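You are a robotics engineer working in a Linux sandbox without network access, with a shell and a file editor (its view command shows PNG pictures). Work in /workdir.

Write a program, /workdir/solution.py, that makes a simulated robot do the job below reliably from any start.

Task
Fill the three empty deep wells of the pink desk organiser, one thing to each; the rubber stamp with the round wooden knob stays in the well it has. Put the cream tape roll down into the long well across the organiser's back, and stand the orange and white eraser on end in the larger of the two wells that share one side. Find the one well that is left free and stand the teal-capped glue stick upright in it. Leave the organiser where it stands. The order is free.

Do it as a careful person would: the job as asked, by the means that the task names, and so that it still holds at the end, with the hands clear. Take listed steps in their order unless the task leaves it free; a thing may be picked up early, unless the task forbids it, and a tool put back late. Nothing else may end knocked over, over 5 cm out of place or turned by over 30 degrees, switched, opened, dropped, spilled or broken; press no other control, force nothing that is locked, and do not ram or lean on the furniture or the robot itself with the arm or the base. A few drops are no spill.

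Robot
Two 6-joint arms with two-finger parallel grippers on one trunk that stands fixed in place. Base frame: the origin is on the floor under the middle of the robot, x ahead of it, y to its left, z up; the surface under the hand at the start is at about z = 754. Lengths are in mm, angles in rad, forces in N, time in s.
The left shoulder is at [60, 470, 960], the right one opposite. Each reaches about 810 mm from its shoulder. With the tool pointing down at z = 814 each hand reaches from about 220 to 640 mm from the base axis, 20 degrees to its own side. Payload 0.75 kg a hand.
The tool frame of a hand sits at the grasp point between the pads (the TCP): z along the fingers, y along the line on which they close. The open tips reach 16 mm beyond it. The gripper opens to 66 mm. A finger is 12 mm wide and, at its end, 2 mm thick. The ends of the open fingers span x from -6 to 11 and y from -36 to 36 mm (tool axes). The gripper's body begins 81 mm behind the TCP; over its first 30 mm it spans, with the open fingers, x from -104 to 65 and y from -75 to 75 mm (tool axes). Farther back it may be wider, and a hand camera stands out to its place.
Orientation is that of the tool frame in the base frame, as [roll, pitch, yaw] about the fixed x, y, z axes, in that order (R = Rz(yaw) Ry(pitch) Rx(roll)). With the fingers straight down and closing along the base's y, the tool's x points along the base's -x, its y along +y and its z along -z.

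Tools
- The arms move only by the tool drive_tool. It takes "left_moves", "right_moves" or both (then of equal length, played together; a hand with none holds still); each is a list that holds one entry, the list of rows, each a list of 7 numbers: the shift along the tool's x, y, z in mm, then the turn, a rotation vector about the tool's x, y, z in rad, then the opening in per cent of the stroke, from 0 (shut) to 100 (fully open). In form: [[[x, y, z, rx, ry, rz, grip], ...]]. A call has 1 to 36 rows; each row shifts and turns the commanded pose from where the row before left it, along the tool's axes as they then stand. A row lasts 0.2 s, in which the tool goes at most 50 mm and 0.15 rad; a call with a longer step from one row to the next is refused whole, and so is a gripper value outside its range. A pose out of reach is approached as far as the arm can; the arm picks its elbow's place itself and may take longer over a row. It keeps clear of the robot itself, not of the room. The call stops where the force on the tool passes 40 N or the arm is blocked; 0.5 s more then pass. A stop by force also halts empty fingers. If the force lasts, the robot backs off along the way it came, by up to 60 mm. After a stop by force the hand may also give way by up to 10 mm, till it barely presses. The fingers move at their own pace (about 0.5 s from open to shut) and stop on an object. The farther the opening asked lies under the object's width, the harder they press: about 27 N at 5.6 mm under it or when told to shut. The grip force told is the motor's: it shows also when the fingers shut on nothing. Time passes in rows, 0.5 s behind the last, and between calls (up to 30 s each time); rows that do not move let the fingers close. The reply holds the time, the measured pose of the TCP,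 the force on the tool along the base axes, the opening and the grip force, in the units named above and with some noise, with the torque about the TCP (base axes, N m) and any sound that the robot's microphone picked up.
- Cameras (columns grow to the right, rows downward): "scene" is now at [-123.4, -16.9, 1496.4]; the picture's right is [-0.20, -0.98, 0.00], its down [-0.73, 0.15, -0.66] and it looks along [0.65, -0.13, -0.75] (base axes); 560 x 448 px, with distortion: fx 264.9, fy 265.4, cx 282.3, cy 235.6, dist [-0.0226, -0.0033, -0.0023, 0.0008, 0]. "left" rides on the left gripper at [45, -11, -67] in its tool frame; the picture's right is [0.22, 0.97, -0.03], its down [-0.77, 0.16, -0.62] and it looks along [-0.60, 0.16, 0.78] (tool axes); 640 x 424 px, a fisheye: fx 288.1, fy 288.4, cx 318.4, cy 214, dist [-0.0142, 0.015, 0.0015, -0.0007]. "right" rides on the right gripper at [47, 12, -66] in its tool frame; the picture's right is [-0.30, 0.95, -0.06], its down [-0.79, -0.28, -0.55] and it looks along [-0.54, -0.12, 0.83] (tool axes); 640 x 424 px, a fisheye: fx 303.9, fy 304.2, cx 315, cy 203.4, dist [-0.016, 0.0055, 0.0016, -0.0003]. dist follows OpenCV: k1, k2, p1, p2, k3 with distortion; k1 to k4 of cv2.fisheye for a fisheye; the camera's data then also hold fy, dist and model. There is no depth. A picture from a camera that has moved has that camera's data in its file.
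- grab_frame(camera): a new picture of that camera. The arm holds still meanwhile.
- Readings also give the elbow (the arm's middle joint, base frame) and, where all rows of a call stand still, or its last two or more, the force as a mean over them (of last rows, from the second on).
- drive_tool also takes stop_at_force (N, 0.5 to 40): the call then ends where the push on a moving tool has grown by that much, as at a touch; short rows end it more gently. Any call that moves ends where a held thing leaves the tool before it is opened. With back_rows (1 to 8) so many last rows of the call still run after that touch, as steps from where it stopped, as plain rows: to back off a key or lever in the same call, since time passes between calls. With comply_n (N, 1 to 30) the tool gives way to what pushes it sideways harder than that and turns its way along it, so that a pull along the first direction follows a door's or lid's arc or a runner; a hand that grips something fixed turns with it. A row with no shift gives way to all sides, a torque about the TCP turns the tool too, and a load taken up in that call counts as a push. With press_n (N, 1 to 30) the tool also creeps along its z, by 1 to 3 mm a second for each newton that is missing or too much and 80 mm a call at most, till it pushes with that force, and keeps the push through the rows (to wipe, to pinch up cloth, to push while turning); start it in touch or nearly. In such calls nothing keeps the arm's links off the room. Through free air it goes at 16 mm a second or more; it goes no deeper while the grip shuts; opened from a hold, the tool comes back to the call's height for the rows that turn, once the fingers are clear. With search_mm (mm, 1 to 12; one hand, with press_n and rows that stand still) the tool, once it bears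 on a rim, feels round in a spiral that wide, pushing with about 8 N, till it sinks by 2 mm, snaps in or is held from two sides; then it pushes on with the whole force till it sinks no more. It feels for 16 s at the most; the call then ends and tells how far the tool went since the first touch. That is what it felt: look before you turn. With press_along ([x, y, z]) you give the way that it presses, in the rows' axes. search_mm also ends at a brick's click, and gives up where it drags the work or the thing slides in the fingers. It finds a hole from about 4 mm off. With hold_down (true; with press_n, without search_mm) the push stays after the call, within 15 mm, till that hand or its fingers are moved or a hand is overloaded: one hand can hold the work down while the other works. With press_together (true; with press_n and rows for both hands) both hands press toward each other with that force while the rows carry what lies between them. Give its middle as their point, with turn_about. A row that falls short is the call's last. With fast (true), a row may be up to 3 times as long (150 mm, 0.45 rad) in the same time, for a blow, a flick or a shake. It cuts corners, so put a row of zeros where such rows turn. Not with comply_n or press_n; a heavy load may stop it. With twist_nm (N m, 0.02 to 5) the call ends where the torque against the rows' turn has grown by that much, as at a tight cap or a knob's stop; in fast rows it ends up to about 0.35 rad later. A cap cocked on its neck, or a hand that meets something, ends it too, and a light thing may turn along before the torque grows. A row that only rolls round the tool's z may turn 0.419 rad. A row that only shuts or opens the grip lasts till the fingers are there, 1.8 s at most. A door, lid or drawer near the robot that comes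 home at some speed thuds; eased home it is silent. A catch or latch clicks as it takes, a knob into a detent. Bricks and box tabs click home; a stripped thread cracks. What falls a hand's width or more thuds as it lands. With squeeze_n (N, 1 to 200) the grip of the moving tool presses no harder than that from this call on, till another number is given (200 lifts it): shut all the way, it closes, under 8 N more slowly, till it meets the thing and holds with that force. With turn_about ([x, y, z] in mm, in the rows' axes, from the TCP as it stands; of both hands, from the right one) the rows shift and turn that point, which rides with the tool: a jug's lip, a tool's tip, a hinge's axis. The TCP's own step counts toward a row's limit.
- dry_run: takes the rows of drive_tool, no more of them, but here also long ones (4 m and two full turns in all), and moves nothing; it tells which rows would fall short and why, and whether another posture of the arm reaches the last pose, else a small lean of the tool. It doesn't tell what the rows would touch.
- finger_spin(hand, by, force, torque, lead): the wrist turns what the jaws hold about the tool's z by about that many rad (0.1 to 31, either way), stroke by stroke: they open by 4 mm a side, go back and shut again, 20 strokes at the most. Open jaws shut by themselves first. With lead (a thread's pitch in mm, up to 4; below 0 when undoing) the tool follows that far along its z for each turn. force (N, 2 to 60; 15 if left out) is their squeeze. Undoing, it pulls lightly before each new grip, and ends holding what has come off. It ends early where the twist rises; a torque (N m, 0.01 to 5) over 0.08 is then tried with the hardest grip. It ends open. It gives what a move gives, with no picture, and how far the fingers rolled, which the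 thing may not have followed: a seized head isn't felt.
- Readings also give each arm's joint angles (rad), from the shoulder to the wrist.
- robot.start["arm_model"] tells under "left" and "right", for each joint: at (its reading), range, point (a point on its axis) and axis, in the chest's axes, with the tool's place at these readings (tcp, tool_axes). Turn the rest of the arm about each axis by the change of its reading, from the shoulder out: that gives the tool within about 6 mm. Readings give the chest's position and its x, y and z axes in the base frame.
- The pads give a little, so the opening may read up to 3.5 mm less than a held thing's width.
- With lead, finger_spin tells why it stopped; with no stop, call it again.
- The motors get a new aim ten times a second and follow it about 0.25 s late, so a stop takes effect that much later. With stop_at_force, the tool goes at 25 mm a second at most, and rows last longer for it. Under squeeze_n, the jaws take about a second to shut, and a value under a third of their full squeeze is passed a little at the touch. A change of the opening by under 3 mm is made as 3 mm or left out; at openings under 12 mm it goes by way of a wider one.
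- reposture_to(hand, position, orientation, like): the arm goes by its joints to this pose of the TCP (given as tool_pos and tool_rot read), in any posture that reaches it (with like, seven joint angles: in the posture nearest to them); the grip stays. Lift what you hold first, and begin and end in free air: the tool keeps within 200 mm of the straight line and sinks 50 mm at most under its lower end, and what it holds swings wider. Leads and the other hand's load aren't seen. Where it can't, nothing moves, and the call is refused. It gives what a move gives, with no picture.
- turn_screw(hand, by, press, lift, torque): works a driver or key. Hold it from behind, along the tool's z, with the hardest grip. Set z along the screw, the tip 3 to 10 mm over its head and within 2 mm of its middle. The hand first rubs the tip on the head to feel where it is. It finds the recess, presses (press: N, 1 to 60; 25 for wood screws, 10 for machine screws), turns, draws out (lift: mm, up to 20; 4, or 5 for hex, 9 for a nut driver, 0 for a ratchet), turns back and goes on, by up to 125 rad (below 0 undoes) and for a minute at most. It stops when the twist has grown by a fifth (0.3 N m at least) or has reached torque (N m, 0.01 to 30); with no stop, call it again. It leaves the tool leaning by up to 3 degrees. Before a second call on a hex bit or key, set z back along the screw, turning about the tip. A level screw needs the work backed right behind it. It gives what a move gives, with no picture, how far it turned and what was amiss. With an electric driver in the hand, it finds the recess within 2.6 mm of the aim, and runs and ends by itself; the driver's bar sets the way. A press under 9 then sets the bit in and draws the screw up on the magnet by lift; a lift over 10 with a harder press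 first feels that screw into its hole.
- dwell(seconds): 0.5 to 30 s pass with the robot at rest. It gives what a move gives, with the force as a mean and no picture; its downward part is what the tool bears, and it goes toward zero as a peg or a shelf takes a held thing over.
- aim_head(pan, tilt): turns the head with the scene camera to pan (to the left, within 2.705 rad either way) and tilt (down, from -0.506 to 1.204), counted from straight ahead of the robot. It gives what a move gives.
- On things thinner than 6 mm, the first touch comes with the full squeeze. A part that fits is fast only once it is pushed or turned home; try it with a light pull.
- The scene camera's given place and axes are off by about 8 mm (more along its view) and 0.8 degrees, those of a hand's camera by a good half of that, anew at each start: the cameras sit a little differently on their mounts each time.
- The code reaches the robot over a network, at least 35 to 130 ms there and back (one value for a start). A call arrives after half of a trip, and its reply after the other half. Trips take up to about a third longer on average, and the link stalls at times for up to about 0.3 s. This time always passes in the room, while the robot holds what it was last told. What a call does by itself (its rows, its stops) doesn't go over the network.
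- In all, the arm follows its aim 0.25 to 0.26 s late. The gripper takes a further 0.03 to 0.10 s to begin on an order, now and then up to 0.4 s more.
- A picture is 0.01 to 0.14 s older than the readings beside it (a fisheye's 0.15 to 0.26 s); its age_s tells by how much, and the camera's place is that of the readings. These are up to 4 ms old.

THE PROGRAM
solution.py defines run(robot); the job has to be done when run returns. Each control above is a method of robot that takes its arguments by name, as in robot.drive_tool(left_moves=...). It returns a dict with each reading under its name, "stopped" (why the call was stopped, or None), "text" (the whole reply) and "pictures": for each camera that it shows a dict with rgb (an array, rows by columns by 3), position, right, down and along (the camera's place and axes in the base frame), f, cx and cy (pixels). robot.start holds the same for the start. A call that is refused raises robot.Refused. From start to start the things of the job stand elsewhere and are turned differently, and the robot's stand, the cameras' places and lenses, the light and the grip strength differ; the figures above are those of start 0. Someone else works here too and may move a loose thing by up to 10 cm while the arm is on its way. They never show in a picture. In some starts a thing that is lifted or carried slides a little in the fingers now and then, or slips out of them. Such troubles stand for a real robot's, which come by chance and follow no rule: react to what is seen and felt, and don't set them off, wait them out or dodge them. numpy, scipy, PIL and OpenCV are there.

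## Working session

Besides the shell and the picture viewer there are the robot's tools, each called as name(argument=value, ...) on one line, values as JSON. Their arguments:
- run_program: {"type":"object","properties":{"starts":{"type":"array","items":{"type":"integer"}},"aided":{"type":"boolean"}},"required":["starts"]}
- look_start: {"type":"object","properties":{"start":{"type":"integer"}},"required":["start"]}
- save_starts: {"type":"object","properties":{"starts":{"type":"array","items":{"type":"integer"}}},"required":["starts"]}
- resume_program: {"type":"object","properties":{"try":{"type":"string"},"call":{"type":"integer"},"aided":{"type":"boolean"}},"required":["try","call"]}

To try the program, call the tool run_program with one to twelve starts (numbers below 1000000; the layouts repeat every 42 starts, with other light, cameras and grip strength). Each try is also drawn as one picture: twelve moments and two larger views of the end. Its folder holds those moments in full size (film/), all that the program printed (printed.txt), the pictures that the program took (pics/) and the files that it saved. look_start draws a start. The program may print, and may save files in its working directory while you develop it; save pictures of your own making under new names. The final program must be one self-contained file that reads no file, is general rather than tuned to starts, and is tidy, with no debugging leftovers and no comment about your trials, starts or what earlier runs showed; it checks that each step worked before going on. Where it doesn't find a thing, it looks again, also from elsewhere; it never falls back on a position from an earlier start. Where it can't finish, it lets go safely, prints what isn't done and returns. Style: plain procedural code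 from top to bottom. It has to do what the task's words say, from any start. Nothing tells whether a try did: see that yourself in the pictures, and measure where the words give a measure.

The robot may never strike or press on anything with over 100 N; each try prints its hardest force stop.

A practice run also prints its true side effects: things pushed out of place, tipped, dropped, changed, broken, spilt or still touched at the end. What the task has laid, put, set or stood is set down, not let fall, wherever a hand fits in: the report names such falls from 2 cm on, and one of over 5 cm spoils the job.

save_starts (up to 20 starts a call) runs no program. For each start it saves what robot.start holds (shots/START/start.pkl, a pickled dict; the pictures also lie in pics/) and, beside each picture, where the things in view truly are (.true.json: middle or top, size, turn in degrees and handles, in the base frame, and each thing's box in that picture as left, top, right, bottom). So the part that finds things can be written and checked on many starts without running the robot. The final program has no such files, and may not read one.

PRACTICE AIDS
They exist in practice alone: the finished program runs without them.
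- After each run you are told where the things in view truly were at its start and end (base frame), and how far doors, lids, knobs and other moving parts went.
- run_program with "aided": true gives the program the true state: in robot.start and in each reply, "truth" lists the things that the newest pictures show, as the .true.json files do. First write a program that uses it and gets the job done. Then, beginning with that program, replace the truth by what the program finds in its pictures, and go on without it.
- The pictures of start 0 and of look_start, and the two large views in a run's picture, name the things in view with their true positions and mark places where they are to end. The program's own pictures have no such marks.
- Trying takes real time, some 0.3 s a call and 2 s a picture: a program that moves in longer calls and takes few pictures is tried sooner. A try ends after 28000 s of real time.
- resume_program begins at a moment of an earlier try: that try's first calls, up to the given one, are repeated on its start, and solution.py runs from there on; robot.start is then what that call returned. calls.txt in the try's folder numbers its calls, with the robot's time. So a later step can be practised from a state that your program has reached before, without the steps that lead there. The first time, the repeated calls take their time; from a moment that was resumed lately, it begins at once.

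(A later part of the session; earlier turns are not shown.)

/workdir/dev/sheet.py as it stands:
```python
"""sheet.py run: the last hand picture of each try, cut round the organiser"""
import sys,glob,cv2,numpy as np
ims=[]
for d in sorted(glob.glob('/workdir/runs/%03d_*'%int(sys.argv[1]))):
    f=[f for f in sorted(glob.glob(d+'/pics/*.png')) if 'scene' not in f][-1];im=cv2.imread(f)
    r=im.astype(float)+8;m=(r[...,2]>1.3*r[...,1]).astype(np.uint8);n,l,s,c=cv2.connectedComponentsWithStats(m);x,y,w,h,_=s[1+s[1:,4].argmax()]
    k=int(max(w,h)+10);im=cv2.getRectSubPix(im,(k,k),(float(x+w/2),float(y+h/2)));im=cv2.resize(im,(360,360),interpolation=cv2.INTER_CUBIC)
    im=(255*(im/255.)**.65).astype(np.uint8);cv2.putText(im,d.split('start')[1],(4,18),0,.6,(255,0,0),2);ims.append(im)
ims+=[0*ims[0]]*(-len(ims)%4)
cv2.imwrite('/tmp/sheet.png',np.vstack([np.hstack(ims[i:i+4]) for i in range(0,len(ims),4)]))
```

View /tmp/a.png

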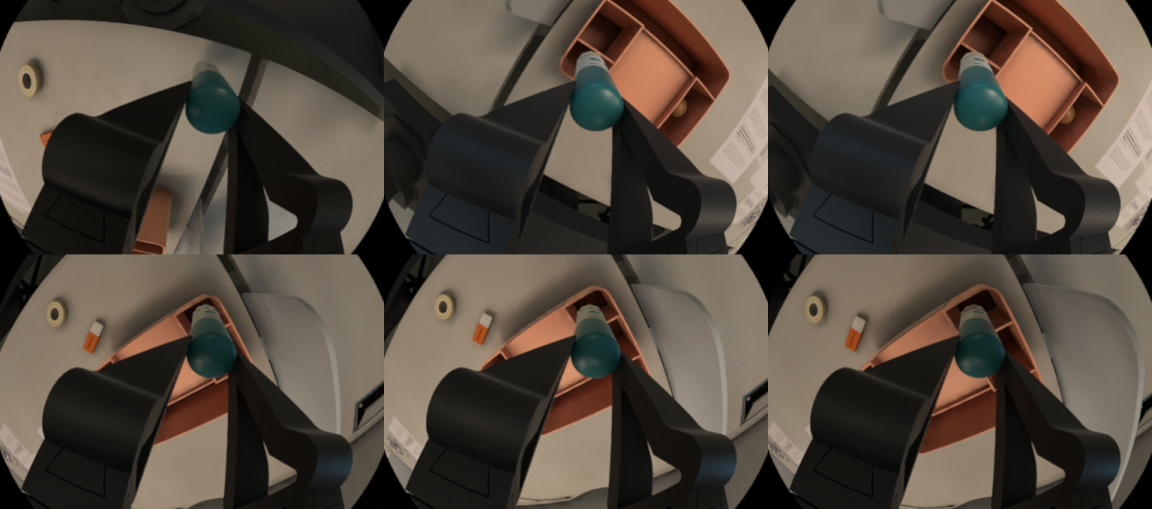

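run_program(starts=[3061,3062,3063,3064,3065,3066,3067,3068,3069,3070,3071,3072])

```text
start 3061: the program ran to its end; ended at 536 s after 232 calls; force stops 0; side effects: none; picture: runs/034_start3061/film.png
truly, at the start (base frame, mm): tape roll middle [393.0, 70.0, 760.0], turned -2.0 degrees; glue stick middle [408.0, 260.0, 800.0], turned -4.0 degrees; pink organiser small well top [466.0, 216.0, 756.0], turned -91.0 degrees; eraser middle [254.0, -129.0, 758.0], turned -103.0 degrees; rubber stamp middle [494.0, 69.0, 795.0], turned -1.0 degrees; upper drawer of the pink organiser middle [483.0, 143.0, 808.0], slid to 0.0 (shut 0.0, open 72.0); lower drawer of the pink organiser middle [483.0, 143.0, 768.0], slid to 0.0 (shut 0.0, open 72.0); desk organiser middle [517.0, 142.0, 802.0], turned -91.0 degrees
truly, at the end (base frame, mm): tape roll middle [577.0, 184.0, 781.0], turned 89.0 degrees; pink organiser long well top [565.0, 143.0, 756.0], turned -90.0 degrees; glue stick middle [465.0, 214.0, 804.0], turned 137.0 degrees; pink organiser small well top [465.0, 217.0, 756.0], turned -90.0 degrees; eraser middle [511.0, 216.0, 787.0], turned -14.0 degrees
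truly, parts that move: upper drawer of the pink organiser slides from 0 (shut) to 72 (open) mm: 0 at the start, 0 to 0 on the way, 0 at the end; lower drawer of the pink organiser slides from 0 (shut) to 72 (open) mm: 0 at the start, 0 to 0 on the way, 0 at the end
Setback: the glue stick slipped out of the fingers.
Setback: the eraser has moved.

start 3062: the program ran to its end; ended at 445 s after 182 calls; force stops 0; side effects: none; picture: runs/034_start3062/film.png
truly, at the start (base frame, mm): tape roll middle [370.0, 65.0, 757.0], turned 41.0 degrees; glue stick middle [253.0, 132.0, 797.0], turned -31.0 degrees; pink organiser small well top [512.0, 147.0, 753.0], turned -113.0 degrees; eraser middle [237.0, -13.0, 755.0], turned 119.0 degrees; upper drawer of the pink organiser middle [500.0, 72.0, 805.0], slid to 0.0 (shut 0.0, open 72.0); rubber stamp middle [481.0, 0.0, 792.0], turned -23.0 degrees; lower drawer of the pink organiser middle [500.0, 72.0, 765.0], slid to 0.0 (shut 0.0, open 72.0); desk organiser middle [531.0, 58.0, 799.0], turned -113.0 degrees
truly, at the end (base frame, mm): tape roll middle [552.0, -20.0, 778.0], turned 58.0 degrees; pink organiser long well top [575.0, 38.0, 753.0], turned -114.0 degrees; glue stick middle [513.0, 146.0, 801.0], turned 177.0 degrees; pink organiser small well top [513.0, 146.0, 753.0], turned -114.0 degrees; eraser middle [560.0, 130.0, 784.0], turned -26.0 degrees
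truly, parts that move: upper drawer of the pink organiser slides from 0 (shut) to 72 (open) mm: 0 at the start, 0 to 0 on the way, 0 at the end; lower drawer of the pink organiser slides from 0 (shut) to 72 (open) mm: 0 at the start, 0 to 0 on the way, 0 at the end
Setback: the eraser has moved.

start 3063: the program ran to its end; ended at 473 s after 197 calls; force stops 0; side effects: none; picture: runs/034_start3063/film.png
truly, at the start (base frame, mm): tape roll middle [239.0, -11.0, 767.0], turned -105.0 degrees; glue stick middle [263.0, 165.0, 807.0], turned -36.0 degrees; pink organiser small well top [384.0, 151.0, 763.0], turned -107.0 degrees; eraser middle [278.0, -155.0, 765.0], turned -123.0 degrees; upper drawer of the pink organiser middle [381.0, 75.0, 815.0], slid to 0.0 (shut 0.0, open 72.0); rubber stamp middle [370.0, 2.0, 802.0], turned -17.0 degrees; desk organiser middle [413.0, 65.0, 809.0], turned -107.0 degrees; lower drawer of the pink organiser middle [381.0, 75.0, 776.0], slid to 0.0 (shut 0.0, open 72.0)
truly, at the end (base frame, mm): tape roll middle [479.0, 84.0, 788.0], turned 72.0 degrees; pink organiser long well top [460.0, 51.0, 763.0], turned -107.0 degrees; glue stick middle [385.0, 151.0, 811.0], turned -45.0 degrees; pink organiser small well top [385.0, 151.0, 763.0], turned -107.0 degrees; eraser middle [431.0, 138.0, 794.0], turned -31.0 degrees
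truly, parts that move: upper drawer of the pink organiser slides from 0 (shut) to 72 (open) mm: 0 at the start, 0 to 0 on the way, 0 at the end; lower drawer of the pink organiser slides from 0 (shut) to 72 (open) mm: 0 at the start, 0 to 0 on the way, 0 at the end
Setback: the tape roll has moved.
Setback: the tape roll slid in the fingers.

start 3064: the program ran to its end; ended at 445 s after 184 calls; force stops 0; side effects: none; picture: runs/034_start3064/film.png
truly, at the start (base frame, mm): tape roll middle [308.0, -14.0, 751.0], turned 2.0 degrees; glue stick middle [329.0, 153.0, 791.0], turned -160.0 degrees; pink organiser small well top [461.0, 187.0, 747.0], turned -101.0 degrees; eraser middle [288.0, -178.0, 748.0], turned 84.0 degrees; rubber stamp middle [462.0, 38.0, 786.0], turned -11.0 degrees; upper drawer of the pink organiser middle [465.0, 112.0, 799.0], slid to 0.0 (shut 0.0, open 72.0); desk organiser middle [498.0, 105.0, 793.0], turned -101.0 degrees; lower drawer of the pink organiser middle [465.0, 112.0, 759.0], slid to 0.0 (shut 0.0, open 72.0); printed sheet middle [594.0, -245.0, 743.0], its own corners [[441.0, -147.0, 743.0], [450.0, -357.0, 744.0], [746.0, -343.0, 751.0], [737.0, -134.0, 743.0]], 100% lying open
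truly, at the end (base frame, mm): tape roll middle [564.0, 133.0, 772.0], turned -93.0 degrees; pink organiser long well top [547.0, 96.0, 747.0], turned -102.0 degrees; glue stick middle [463.0, 189.0, 795.0], turned -174.0 degrees; pink organiser small well top [463.0, 189.0, 747.0], turned -102.0 degrees; eraser middle [509.0, 179.0, 778.0], turned 154.0 degrees
truly, parts that move: upper drawer of the pink organiser slides from 0 (shut) to 72 (open) mm: 0 at the start, 0 to 0 on the way, 0 at the end; lower drawer of the pink organiser slides from 0 (shut) to 72 (open) mm: 0 at the start, 0 to 0 on the way, 0 at the end
Setback: the tape roll has moved.

start 3065: the program ran to its end; ended at 493 s after 208 calls; force stops 0; side effects: none; picture: runs/034_start3065/film.png
truly, at the start (base frame, mm): tape roll middle [460.0, -52.0, 762.0], turned 70.0 degrees; glue stick middle [332.0, 119.0, 803.0], turned 41.0 degrees; pink organiser small well top [543.0, 66.0, 758.0], turned -98.0 degrees; eraser middle [410.0, -148.0, 760.0], turned -142.0 degrees; upper drawer of the pink organiser middle [552.0, -9.0, 810.0], slid to 0.0 (shut 0.0, open 72.0); rubber stamp middle [554.0, -83.0, 797.0], turned -8.0 degrees; lower drawer of the pink organiser middle [552.0, -9.0, 771.0], slid to 0.0 (shut 0.0, open 72.0); desk organiser middle [585.0, -14.0, 804.0], turned -98.0 degrees
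truly, at the end (base frame, mm): tape roll middle [618.0, -67.0, 784.0], turned -84.0 degrees; pink organiser long well top [632.0, -18.0, 758.0], turned -99.0 degrees; glue stick middle [542.0, 68.0, 807.0], turned 20.0 degrees; pink organiser small well top [544.0, 69.0, 758.0], turned -99.0 degrees; eraser middle [594.0, 57.0, 789.0], turned 171.0 degrees
truly, parts that move: upper drawer of the pink organiser slides from 0 (shut) to 72 (open) mm: 0 at the start, 0 to 0 on the way, 0 at the end; lower drawer of the pink organiser slides from 0 (shut) to 72 (open) mm: 0 at the start, 0 to 0 on the way, 0 at the end
Setback: the tape roll has moved.

start 3066: the program ran to its end; ended at 428 s after 173 calls; force stops 0; side effects: none; picture: runs/034_start3066/film.png
truly, at the start (base frame, mm): tape roll middle [286.0, 107.0, 762.0], turned 156.0 degrees; glue stick middle [446.0, 67.0, 802.0], turned -37.0 degrees; pink organiser small well top [522.0, 134.0, 758.0], turned -95.0 degrees; eraser middle [441.0, -141.0, 760.0], turned -117.0 degrees; upper drawer of the pink organiser middle [535.0, 59.0, 810.0], slid to 0.0 (shut 0.0, open 72.0); rubber stamp middle [540.0, -14.0, 797.0], turned -5.0 degrees; lower drawer of the pink organiser middle [535.0, 59.0, 770.0], slid to 0.0 (shut 0.0, open 72.0); desk organiser middle [568.0, 56.0, 804.0], turned -95.0 degrees
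truly, at the end (base frame, mm): tape roll middle [620.0, 107.0, 783.0], turned 94.0 degrees; pink organiser long well top [612.0, 53.0, 758.0], turned -95.0 degrees; glue stick middle [520.0, 135.0, 806.0], turned -50.0 degrees; pink organiser small well top [518.0, 134.0, 758.0], turned -95.0 degrees; eraser middle [563.0, 127.0, 789.0], turned 159.0 degrees
truly, parts that move: upper drawer of the pink organiser slides from 0 (shut) to 72 (open) mm: 0 at the start, 0 to 0 on the way, 0 at the end; lower drawer of the pink organiser slides from 0 (shut) to 72 (open) mm: 0 at the start, 0 to 0 on the way, 0 at the end
Setback: the tape roll has moved.

start 3067: the program ran to its end; ended at 438 s after 174 calls; force stops 0; side effects: none; picture: runs/034_start3067/film.png
truly, at the start (base frame, mm): tape roll middle [352.0, 74.0, 764.0], turned 18.0 degrees; glue stick middle [320.0, 284.0, 804.0], turned 86.0 degrees; pink organiser small well top [441.0, 236.0, 760.0], turned -80.0 degrees; eraser middle [443.0, -49.0, 762.0], turned -91.0 degrees; upper drawer of the pink organiser middle [473.0, 167.0, 812.0], slid to 0.0 (shut 0.0, open 72.0); rubber stamp middle [497.0, 97.0, 799.0], turned 10.0 degrees; lower drawer of the pink organiser middle [473.0, 167.0, 772.0], slid to 0.0 (shut 0.0, open 72.0); desk organiser middle [506.0, 173.0, 806.0], turned -80.0 degrees
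truly, at the end (base frame, mm): tape roll middle [551.0, 222.0, 785.0], turned 148.0 degrees; pink organiser long well top [554.0, 181.0, 760.0], turned -80.0 degrees; glue stick middle [442.0, 235.0, 808.0], turned 5.0 degrees; pink organiser small well top [442.0, 236.0, 760.0], turned -80.0 degrees; eraser middle [488.0, 249.0, 791.0], turned 175.0 degrees
truly, parts that move: upper drawer of the pink organiser slides from 0 (shut) to 72 (open) mm: 0 at the start, 0 to 0 on the way, 0 at the end; lower drawer of the pink organiser slides from 0 (shut) to 72 (open) mm: 0 at the start, 0 to 0 on the way, 0 at the end
Setback: the left hand is held back.
Setback: the glue stick slid in the fingers.

start 3068: the program ran to its end; ended at 421 s after 171 calls; force stops 0; side effects: none; picture: runs/034_start3068/film.png
truly, at the start (base frame, mm): tape roll middle [384.0, 68.0, 750.0], turned 173.0 degrees; glue stick middle [330.0, 84.0, 790.0], turned -112.0 degrees; pink organiser small well top [501.0, 89.0, 746.0], turned -97.0 degrees; eraser middle [400.0, -180.0, 748.0], turned 94.0 degrees; upper drawer of the pink organiser middle [512.0, 14.0, 798.0], slid to 0.0 (shut 0.0, open 72.0); rubber stamp middle [515.0, -60.0, 785.0], turned -7.0 degrees; lower drawer of the pink organiser middle [512.0, 14.0, 758.0], slid to 0.0 (shut 0.0, open 72.0); desk organiser middle [545.0, 11.0, 792.0], turned -97.0 degrees
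truly, at the end (base frame, mm): tape roll middle [588.0, -61.0, 771.0], turned 73.0 degrees; glue stick middle [499.0, 87.0, 794.0], turned -124.0 degrees; pink organiser small well top [500.0, 92.0, 746.0], turned -97.0 degrees; eraser middle [548.0, 86.0, 777.0], turned -5.0 degrees
truly, parts that move: upper drawer of the pink organiser slides from 0 (shut) to 72 (open) mm: 0 at the start, 0 to 0 on the way, 0 at the end; lower drawer of the pink organiser slides from 0 (shut) to 72 (open) mm: 0 at the start, 0 to 0 on the way, 0 at the end

start 3069: the program ran to its end; ended at 411 s after 170 calls; force stops 0; side effects: none; picture: runs/034_start3069/film.png
truly, at the start (base frame, mm): tape roll middle [335.0, -47.0, 752.0], turned 19.0 degrees; glue stick middle [374.0, 73.0, 793.0], turned 126.0 degrees; pink organiser small well top [522.0, 191.0, 748.0], turned -66.0 degrees; eraser middle [455.0, -220.0, 750.0], turned 125.0 degrees; upper drawer of the pink organiser middle [570.0, 132.0, 801.0], slid to 0.0 (shut 0.0, open 72.0); rubber stamp middle [610.0, 70.0, 787.0], turned 24.0 degrees; lower drawer of the pink organiser middle [570.0, 132.0, 761.0], slid to 0.0 (shut 0.0, open 72.0); desk organiser middle [600.0, 146.0, 794.0], turned -66.0 degrees
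truly, at the end (base frame, mm): tape roll middle [638.0, 178.0, 773.0], turned -104.0 degrees; pink organiser long well top [644.0, 168.0, 748.0], turned -65.0 degrees; glue stick middle [521.0, 190.0, 797.0], turned 148.0 degrees; pink organiser small well top [522.0, 192.0, 748.0], turned -65.0 degrees; eraser middle [567.0, 210.0, 779.0], turned 15.0 degrees
truly, parts that move: upper drawer of the pink organiser slides from 0 (shut) to 72 (open) mm: 0 at the start, 0 to 0 on the way, 0 at the end; lower drawer of the pink organiser slides from 0 (shut) to 72 (open) mm: 0 at the start, 0 to 0 on the way, 0 at the end

start 3070: the program ran to its end; ended at 450 s after 189 calls; force stops 0; side effects: none; picture: runs/034_start3070/film.png
truly, at the start (base frame, mm): tape roll middle [361.0, 162.0, 761.0], turned -106.0 degrees; glue stick middle [423.0, 140.0, 801.0], turned -147.0 degrees; pink organiser small well top [474.0, 197.0, 757.0], turned -84.0 degrees; eraser middle [296.0, -10.0, 759.0], turned -174.0 degrees; pink organiser square well top [521.0, 202.0, 757.0], turned -84.0 degrees; upper drawer of the pink organiser middle [501.0, 126.0, 809.0], slid to 0.0 (shut 0.0, open 72.0); rubber stamp middle [520.0, 54.0, 796.0], turned 6.0 degrees; lower drawer of the pink organiser middle [501.0, 126.0, 770.0], slid to 0.0 (shut 0.0, open 72.0); desk organiser middle [534.0, 129.0, 803.0], turned -84.0 degrees
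truly, at the end (base frame, mm): tape roll middle [584.0, 160.0, 782.0], turned 101.0 degrees; glue stick middle [473.0, 199.0, 805.0], turned 32.0 degrees; pink organiser small well top [474.0, 199.0, 757.0], turned -84.0 degrees; eraser middle [521.0, 202.0, 788.0], turned -7.0 degrees
truly, parts that move: upper drawer of the pink organiser slides from 0 (shut) to 72 (open) mm: 0 at the start, 0 to 0 on the way, 0 at the end; lower drawer of the pink organiser slides from 0 (shut) to 72 (open) mm: 0 at the start, 0 to 0 on the way, 0 at the end
Setback: the glue stick slipped out of the fingers.

start 3071: the program ran to its end; ended at 456 s after 188 calls; force stops 0; side effects: none; picture: runs/034_start3071/film.png
truly, at the start (base frame, mm): tape roll middle [379.0, 10.0, 762.0], turned -131.0 degrees; glue stick middle [273.0, 142.0, 803.0], turned 79.0 degrees; pink organiser small well top [453.0, 91.0, 758.0], turned -89.0 degrees; eraser middle [311.0, -190.0, 760.0], turned 94.0 degrees; upper drawer of the pink organiser middle [473.0, 18.0, 810.0], slid to 0.0 (shut 0.0, open 72.0); rubber stamp middle [486.0, -55.0, 797.0], turned 1.0 degrees; desk organiser middle [507.0, 18.0, 804.0], turned -89.0 degrees; lower drawer of the pink organiser middle [473.0, 18.0, 771.0], slid to 0.0 (shut 0.0, open 72.0)
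truly, at the end (base frame, mm): tape roll middle [554.0, 44.0, 783.0], turned -69.0 degrees; pink organiser long well top [555.0, 21.0, 758.0], turned -88.0 degrees; glue stick middle [450.0, 89.0, 807.0], turned 80.0 degrees; pink organiser small well top [452.0, 91.0, 758.0], turned -88.0 degrees; eraser middle [500.0, 91.0, 789.0], turned 171.0 degrees
truly, parts that move: upper drawer of the pink organiser slides from 0 (shut) to 72 (open) mm: 0 at the start, 0 to 0 on the way, 0 at the end; lower drawer of the pink organiser slides from 0 (shut) to 72 (open) mm: 0 at the start, 0 to 0 on the way, 0 at the end
Setback: the eraser slipped out of the fingers.

start 3072: the program ran to its end; ended at 455 s after 195 calls; force stops 0; side effects: none; picture: runs/034_start3072/film.png
truly, at the start (base frame, mm): tape roll middle [273.0, -115.0, 751.0], turned 86.0 degrees; glue stick middle [250.0, 206.0, 791.0], turned 90.0 degrees; pink organiser small well top [390.0, 61.0, 747.0], turned -83.0 degrees; eraser middle [382.0, -200.0, 749.0], turned 118.0 degrees; upper drawer of the pink organiser middle [418.0, -10.0, 799.0], slid to 0.0 (shut 0.0, open 72.0); rubber stamp middle [438.0, -81.0, 786.0], turned 7.0 degrees; desk organiser middle [451.0, -6.0, 793.0], turned -83.0 degrees; lower drawer of the pink organiser middle [418.0, -10.0, 759.0], slid to 0.0 (shut 0.0, open 72.0); printed sheet middle [578.0, -297.0, 744.0], its own corners [[425.0, -199.0, 743.0], [435.0, -409.0, 745.0], [731.0, -394.0, 752.0], [722.0, -185.0, 743.0]], 100% lying open
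truly, at the end (base frame, mm): tape roll middle [505.0, -26.0, 772.0], turned -99.0 degrees; pink organiser long well top [498.0, 0.0, 747.0], turned -82.0 degrees; glue stick middle [388.0, 61.0, 795.0], turned 51.0 degrees; pink organiser small well top [389.0, 59.0, 747.0], turned -82.0 degrees; eraser middle [437.0, 65.0, 778.0], turned 1.0 degrees
truly, parts that move: upper drawer of the pink organiser slides from 0 (shut) to 72 (open) mm: 0 at the start, 0 to 0 on the way, 0 at the end; lower drawer of the pink organiser slides from 0 (shut) to 72 (open) mm: 0 at the start, 0 to 0 on the way, 0 at the end
Setback: the eraser slipped out of the fingers.
Setback: the eraser has moved.
```

```bash
cd /workdir && md5sum solution.py && (cd dev && python sheet.py 34) && for k in "slipped out" "slid in" "held back" "has moved" "Not done"; do echo "$k: $(grep -l "$k" runs/03[34]_*/printed.txt | sed 's/.*start//; s/\/.*//' | tr '\n' ' ')"; done
```

```text
0ee9780dc8d6322bde187e3b66c4de1f  solution.py
slipped out: 3050 3061 3070 3071 3072 
slid in: 3054 3056 3063 3067 
held back: 3056 3067 
has moved: 3052 3061 3062 3063 3064 3065 3066 3072 
Not done: 
```

View /tmp/sheet.png

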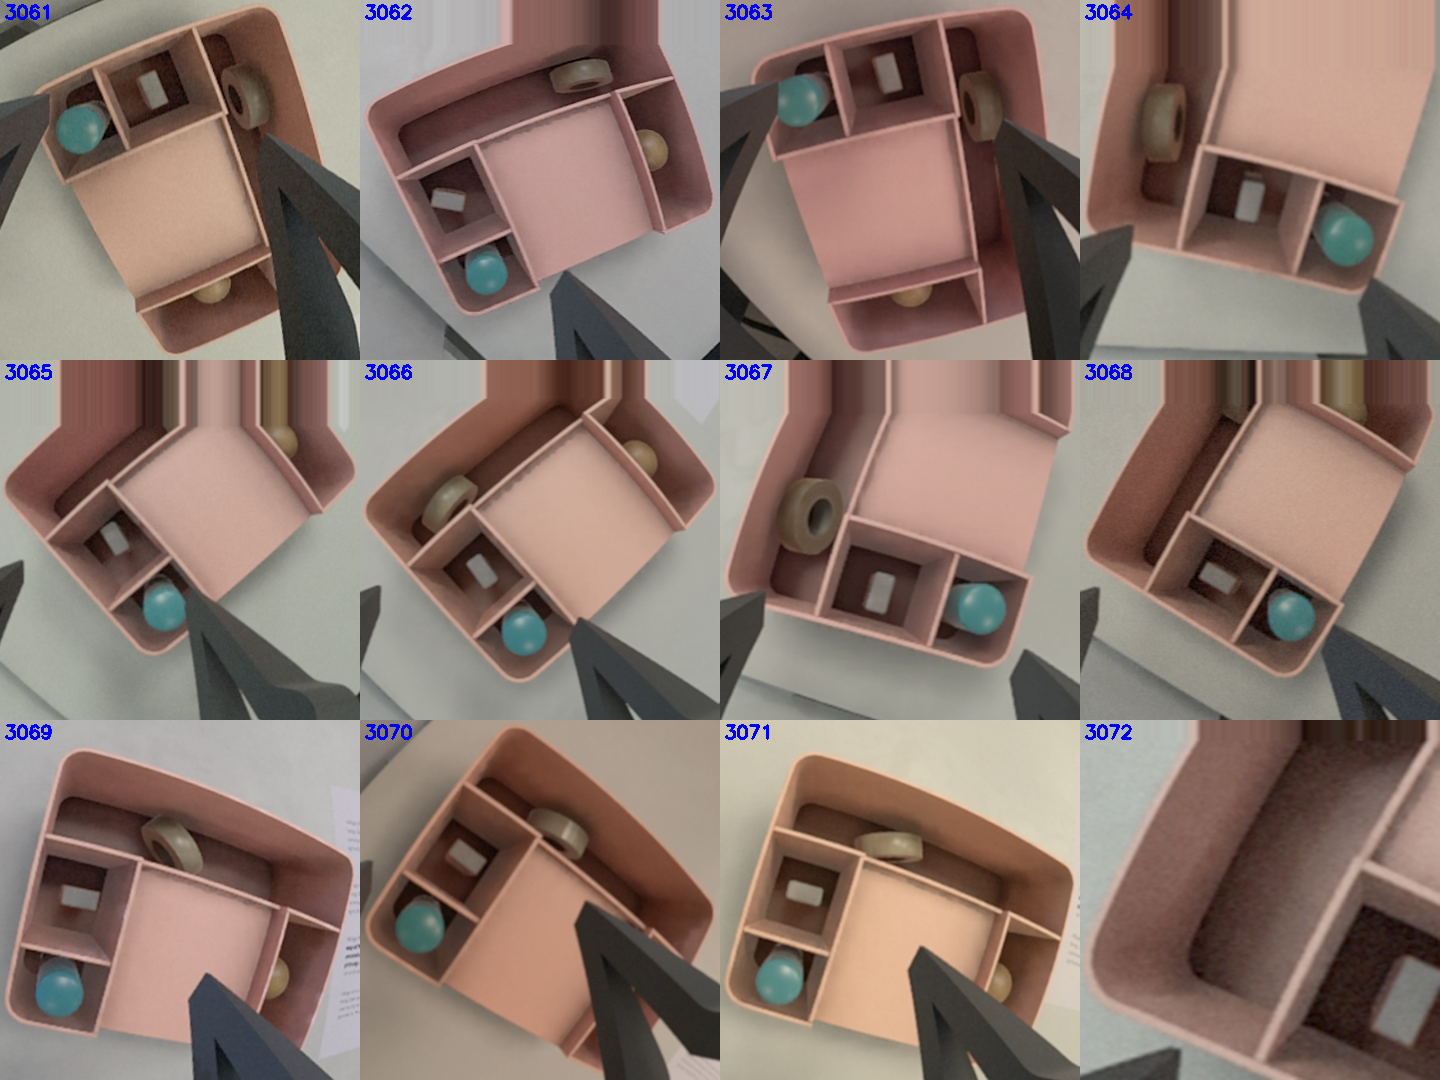

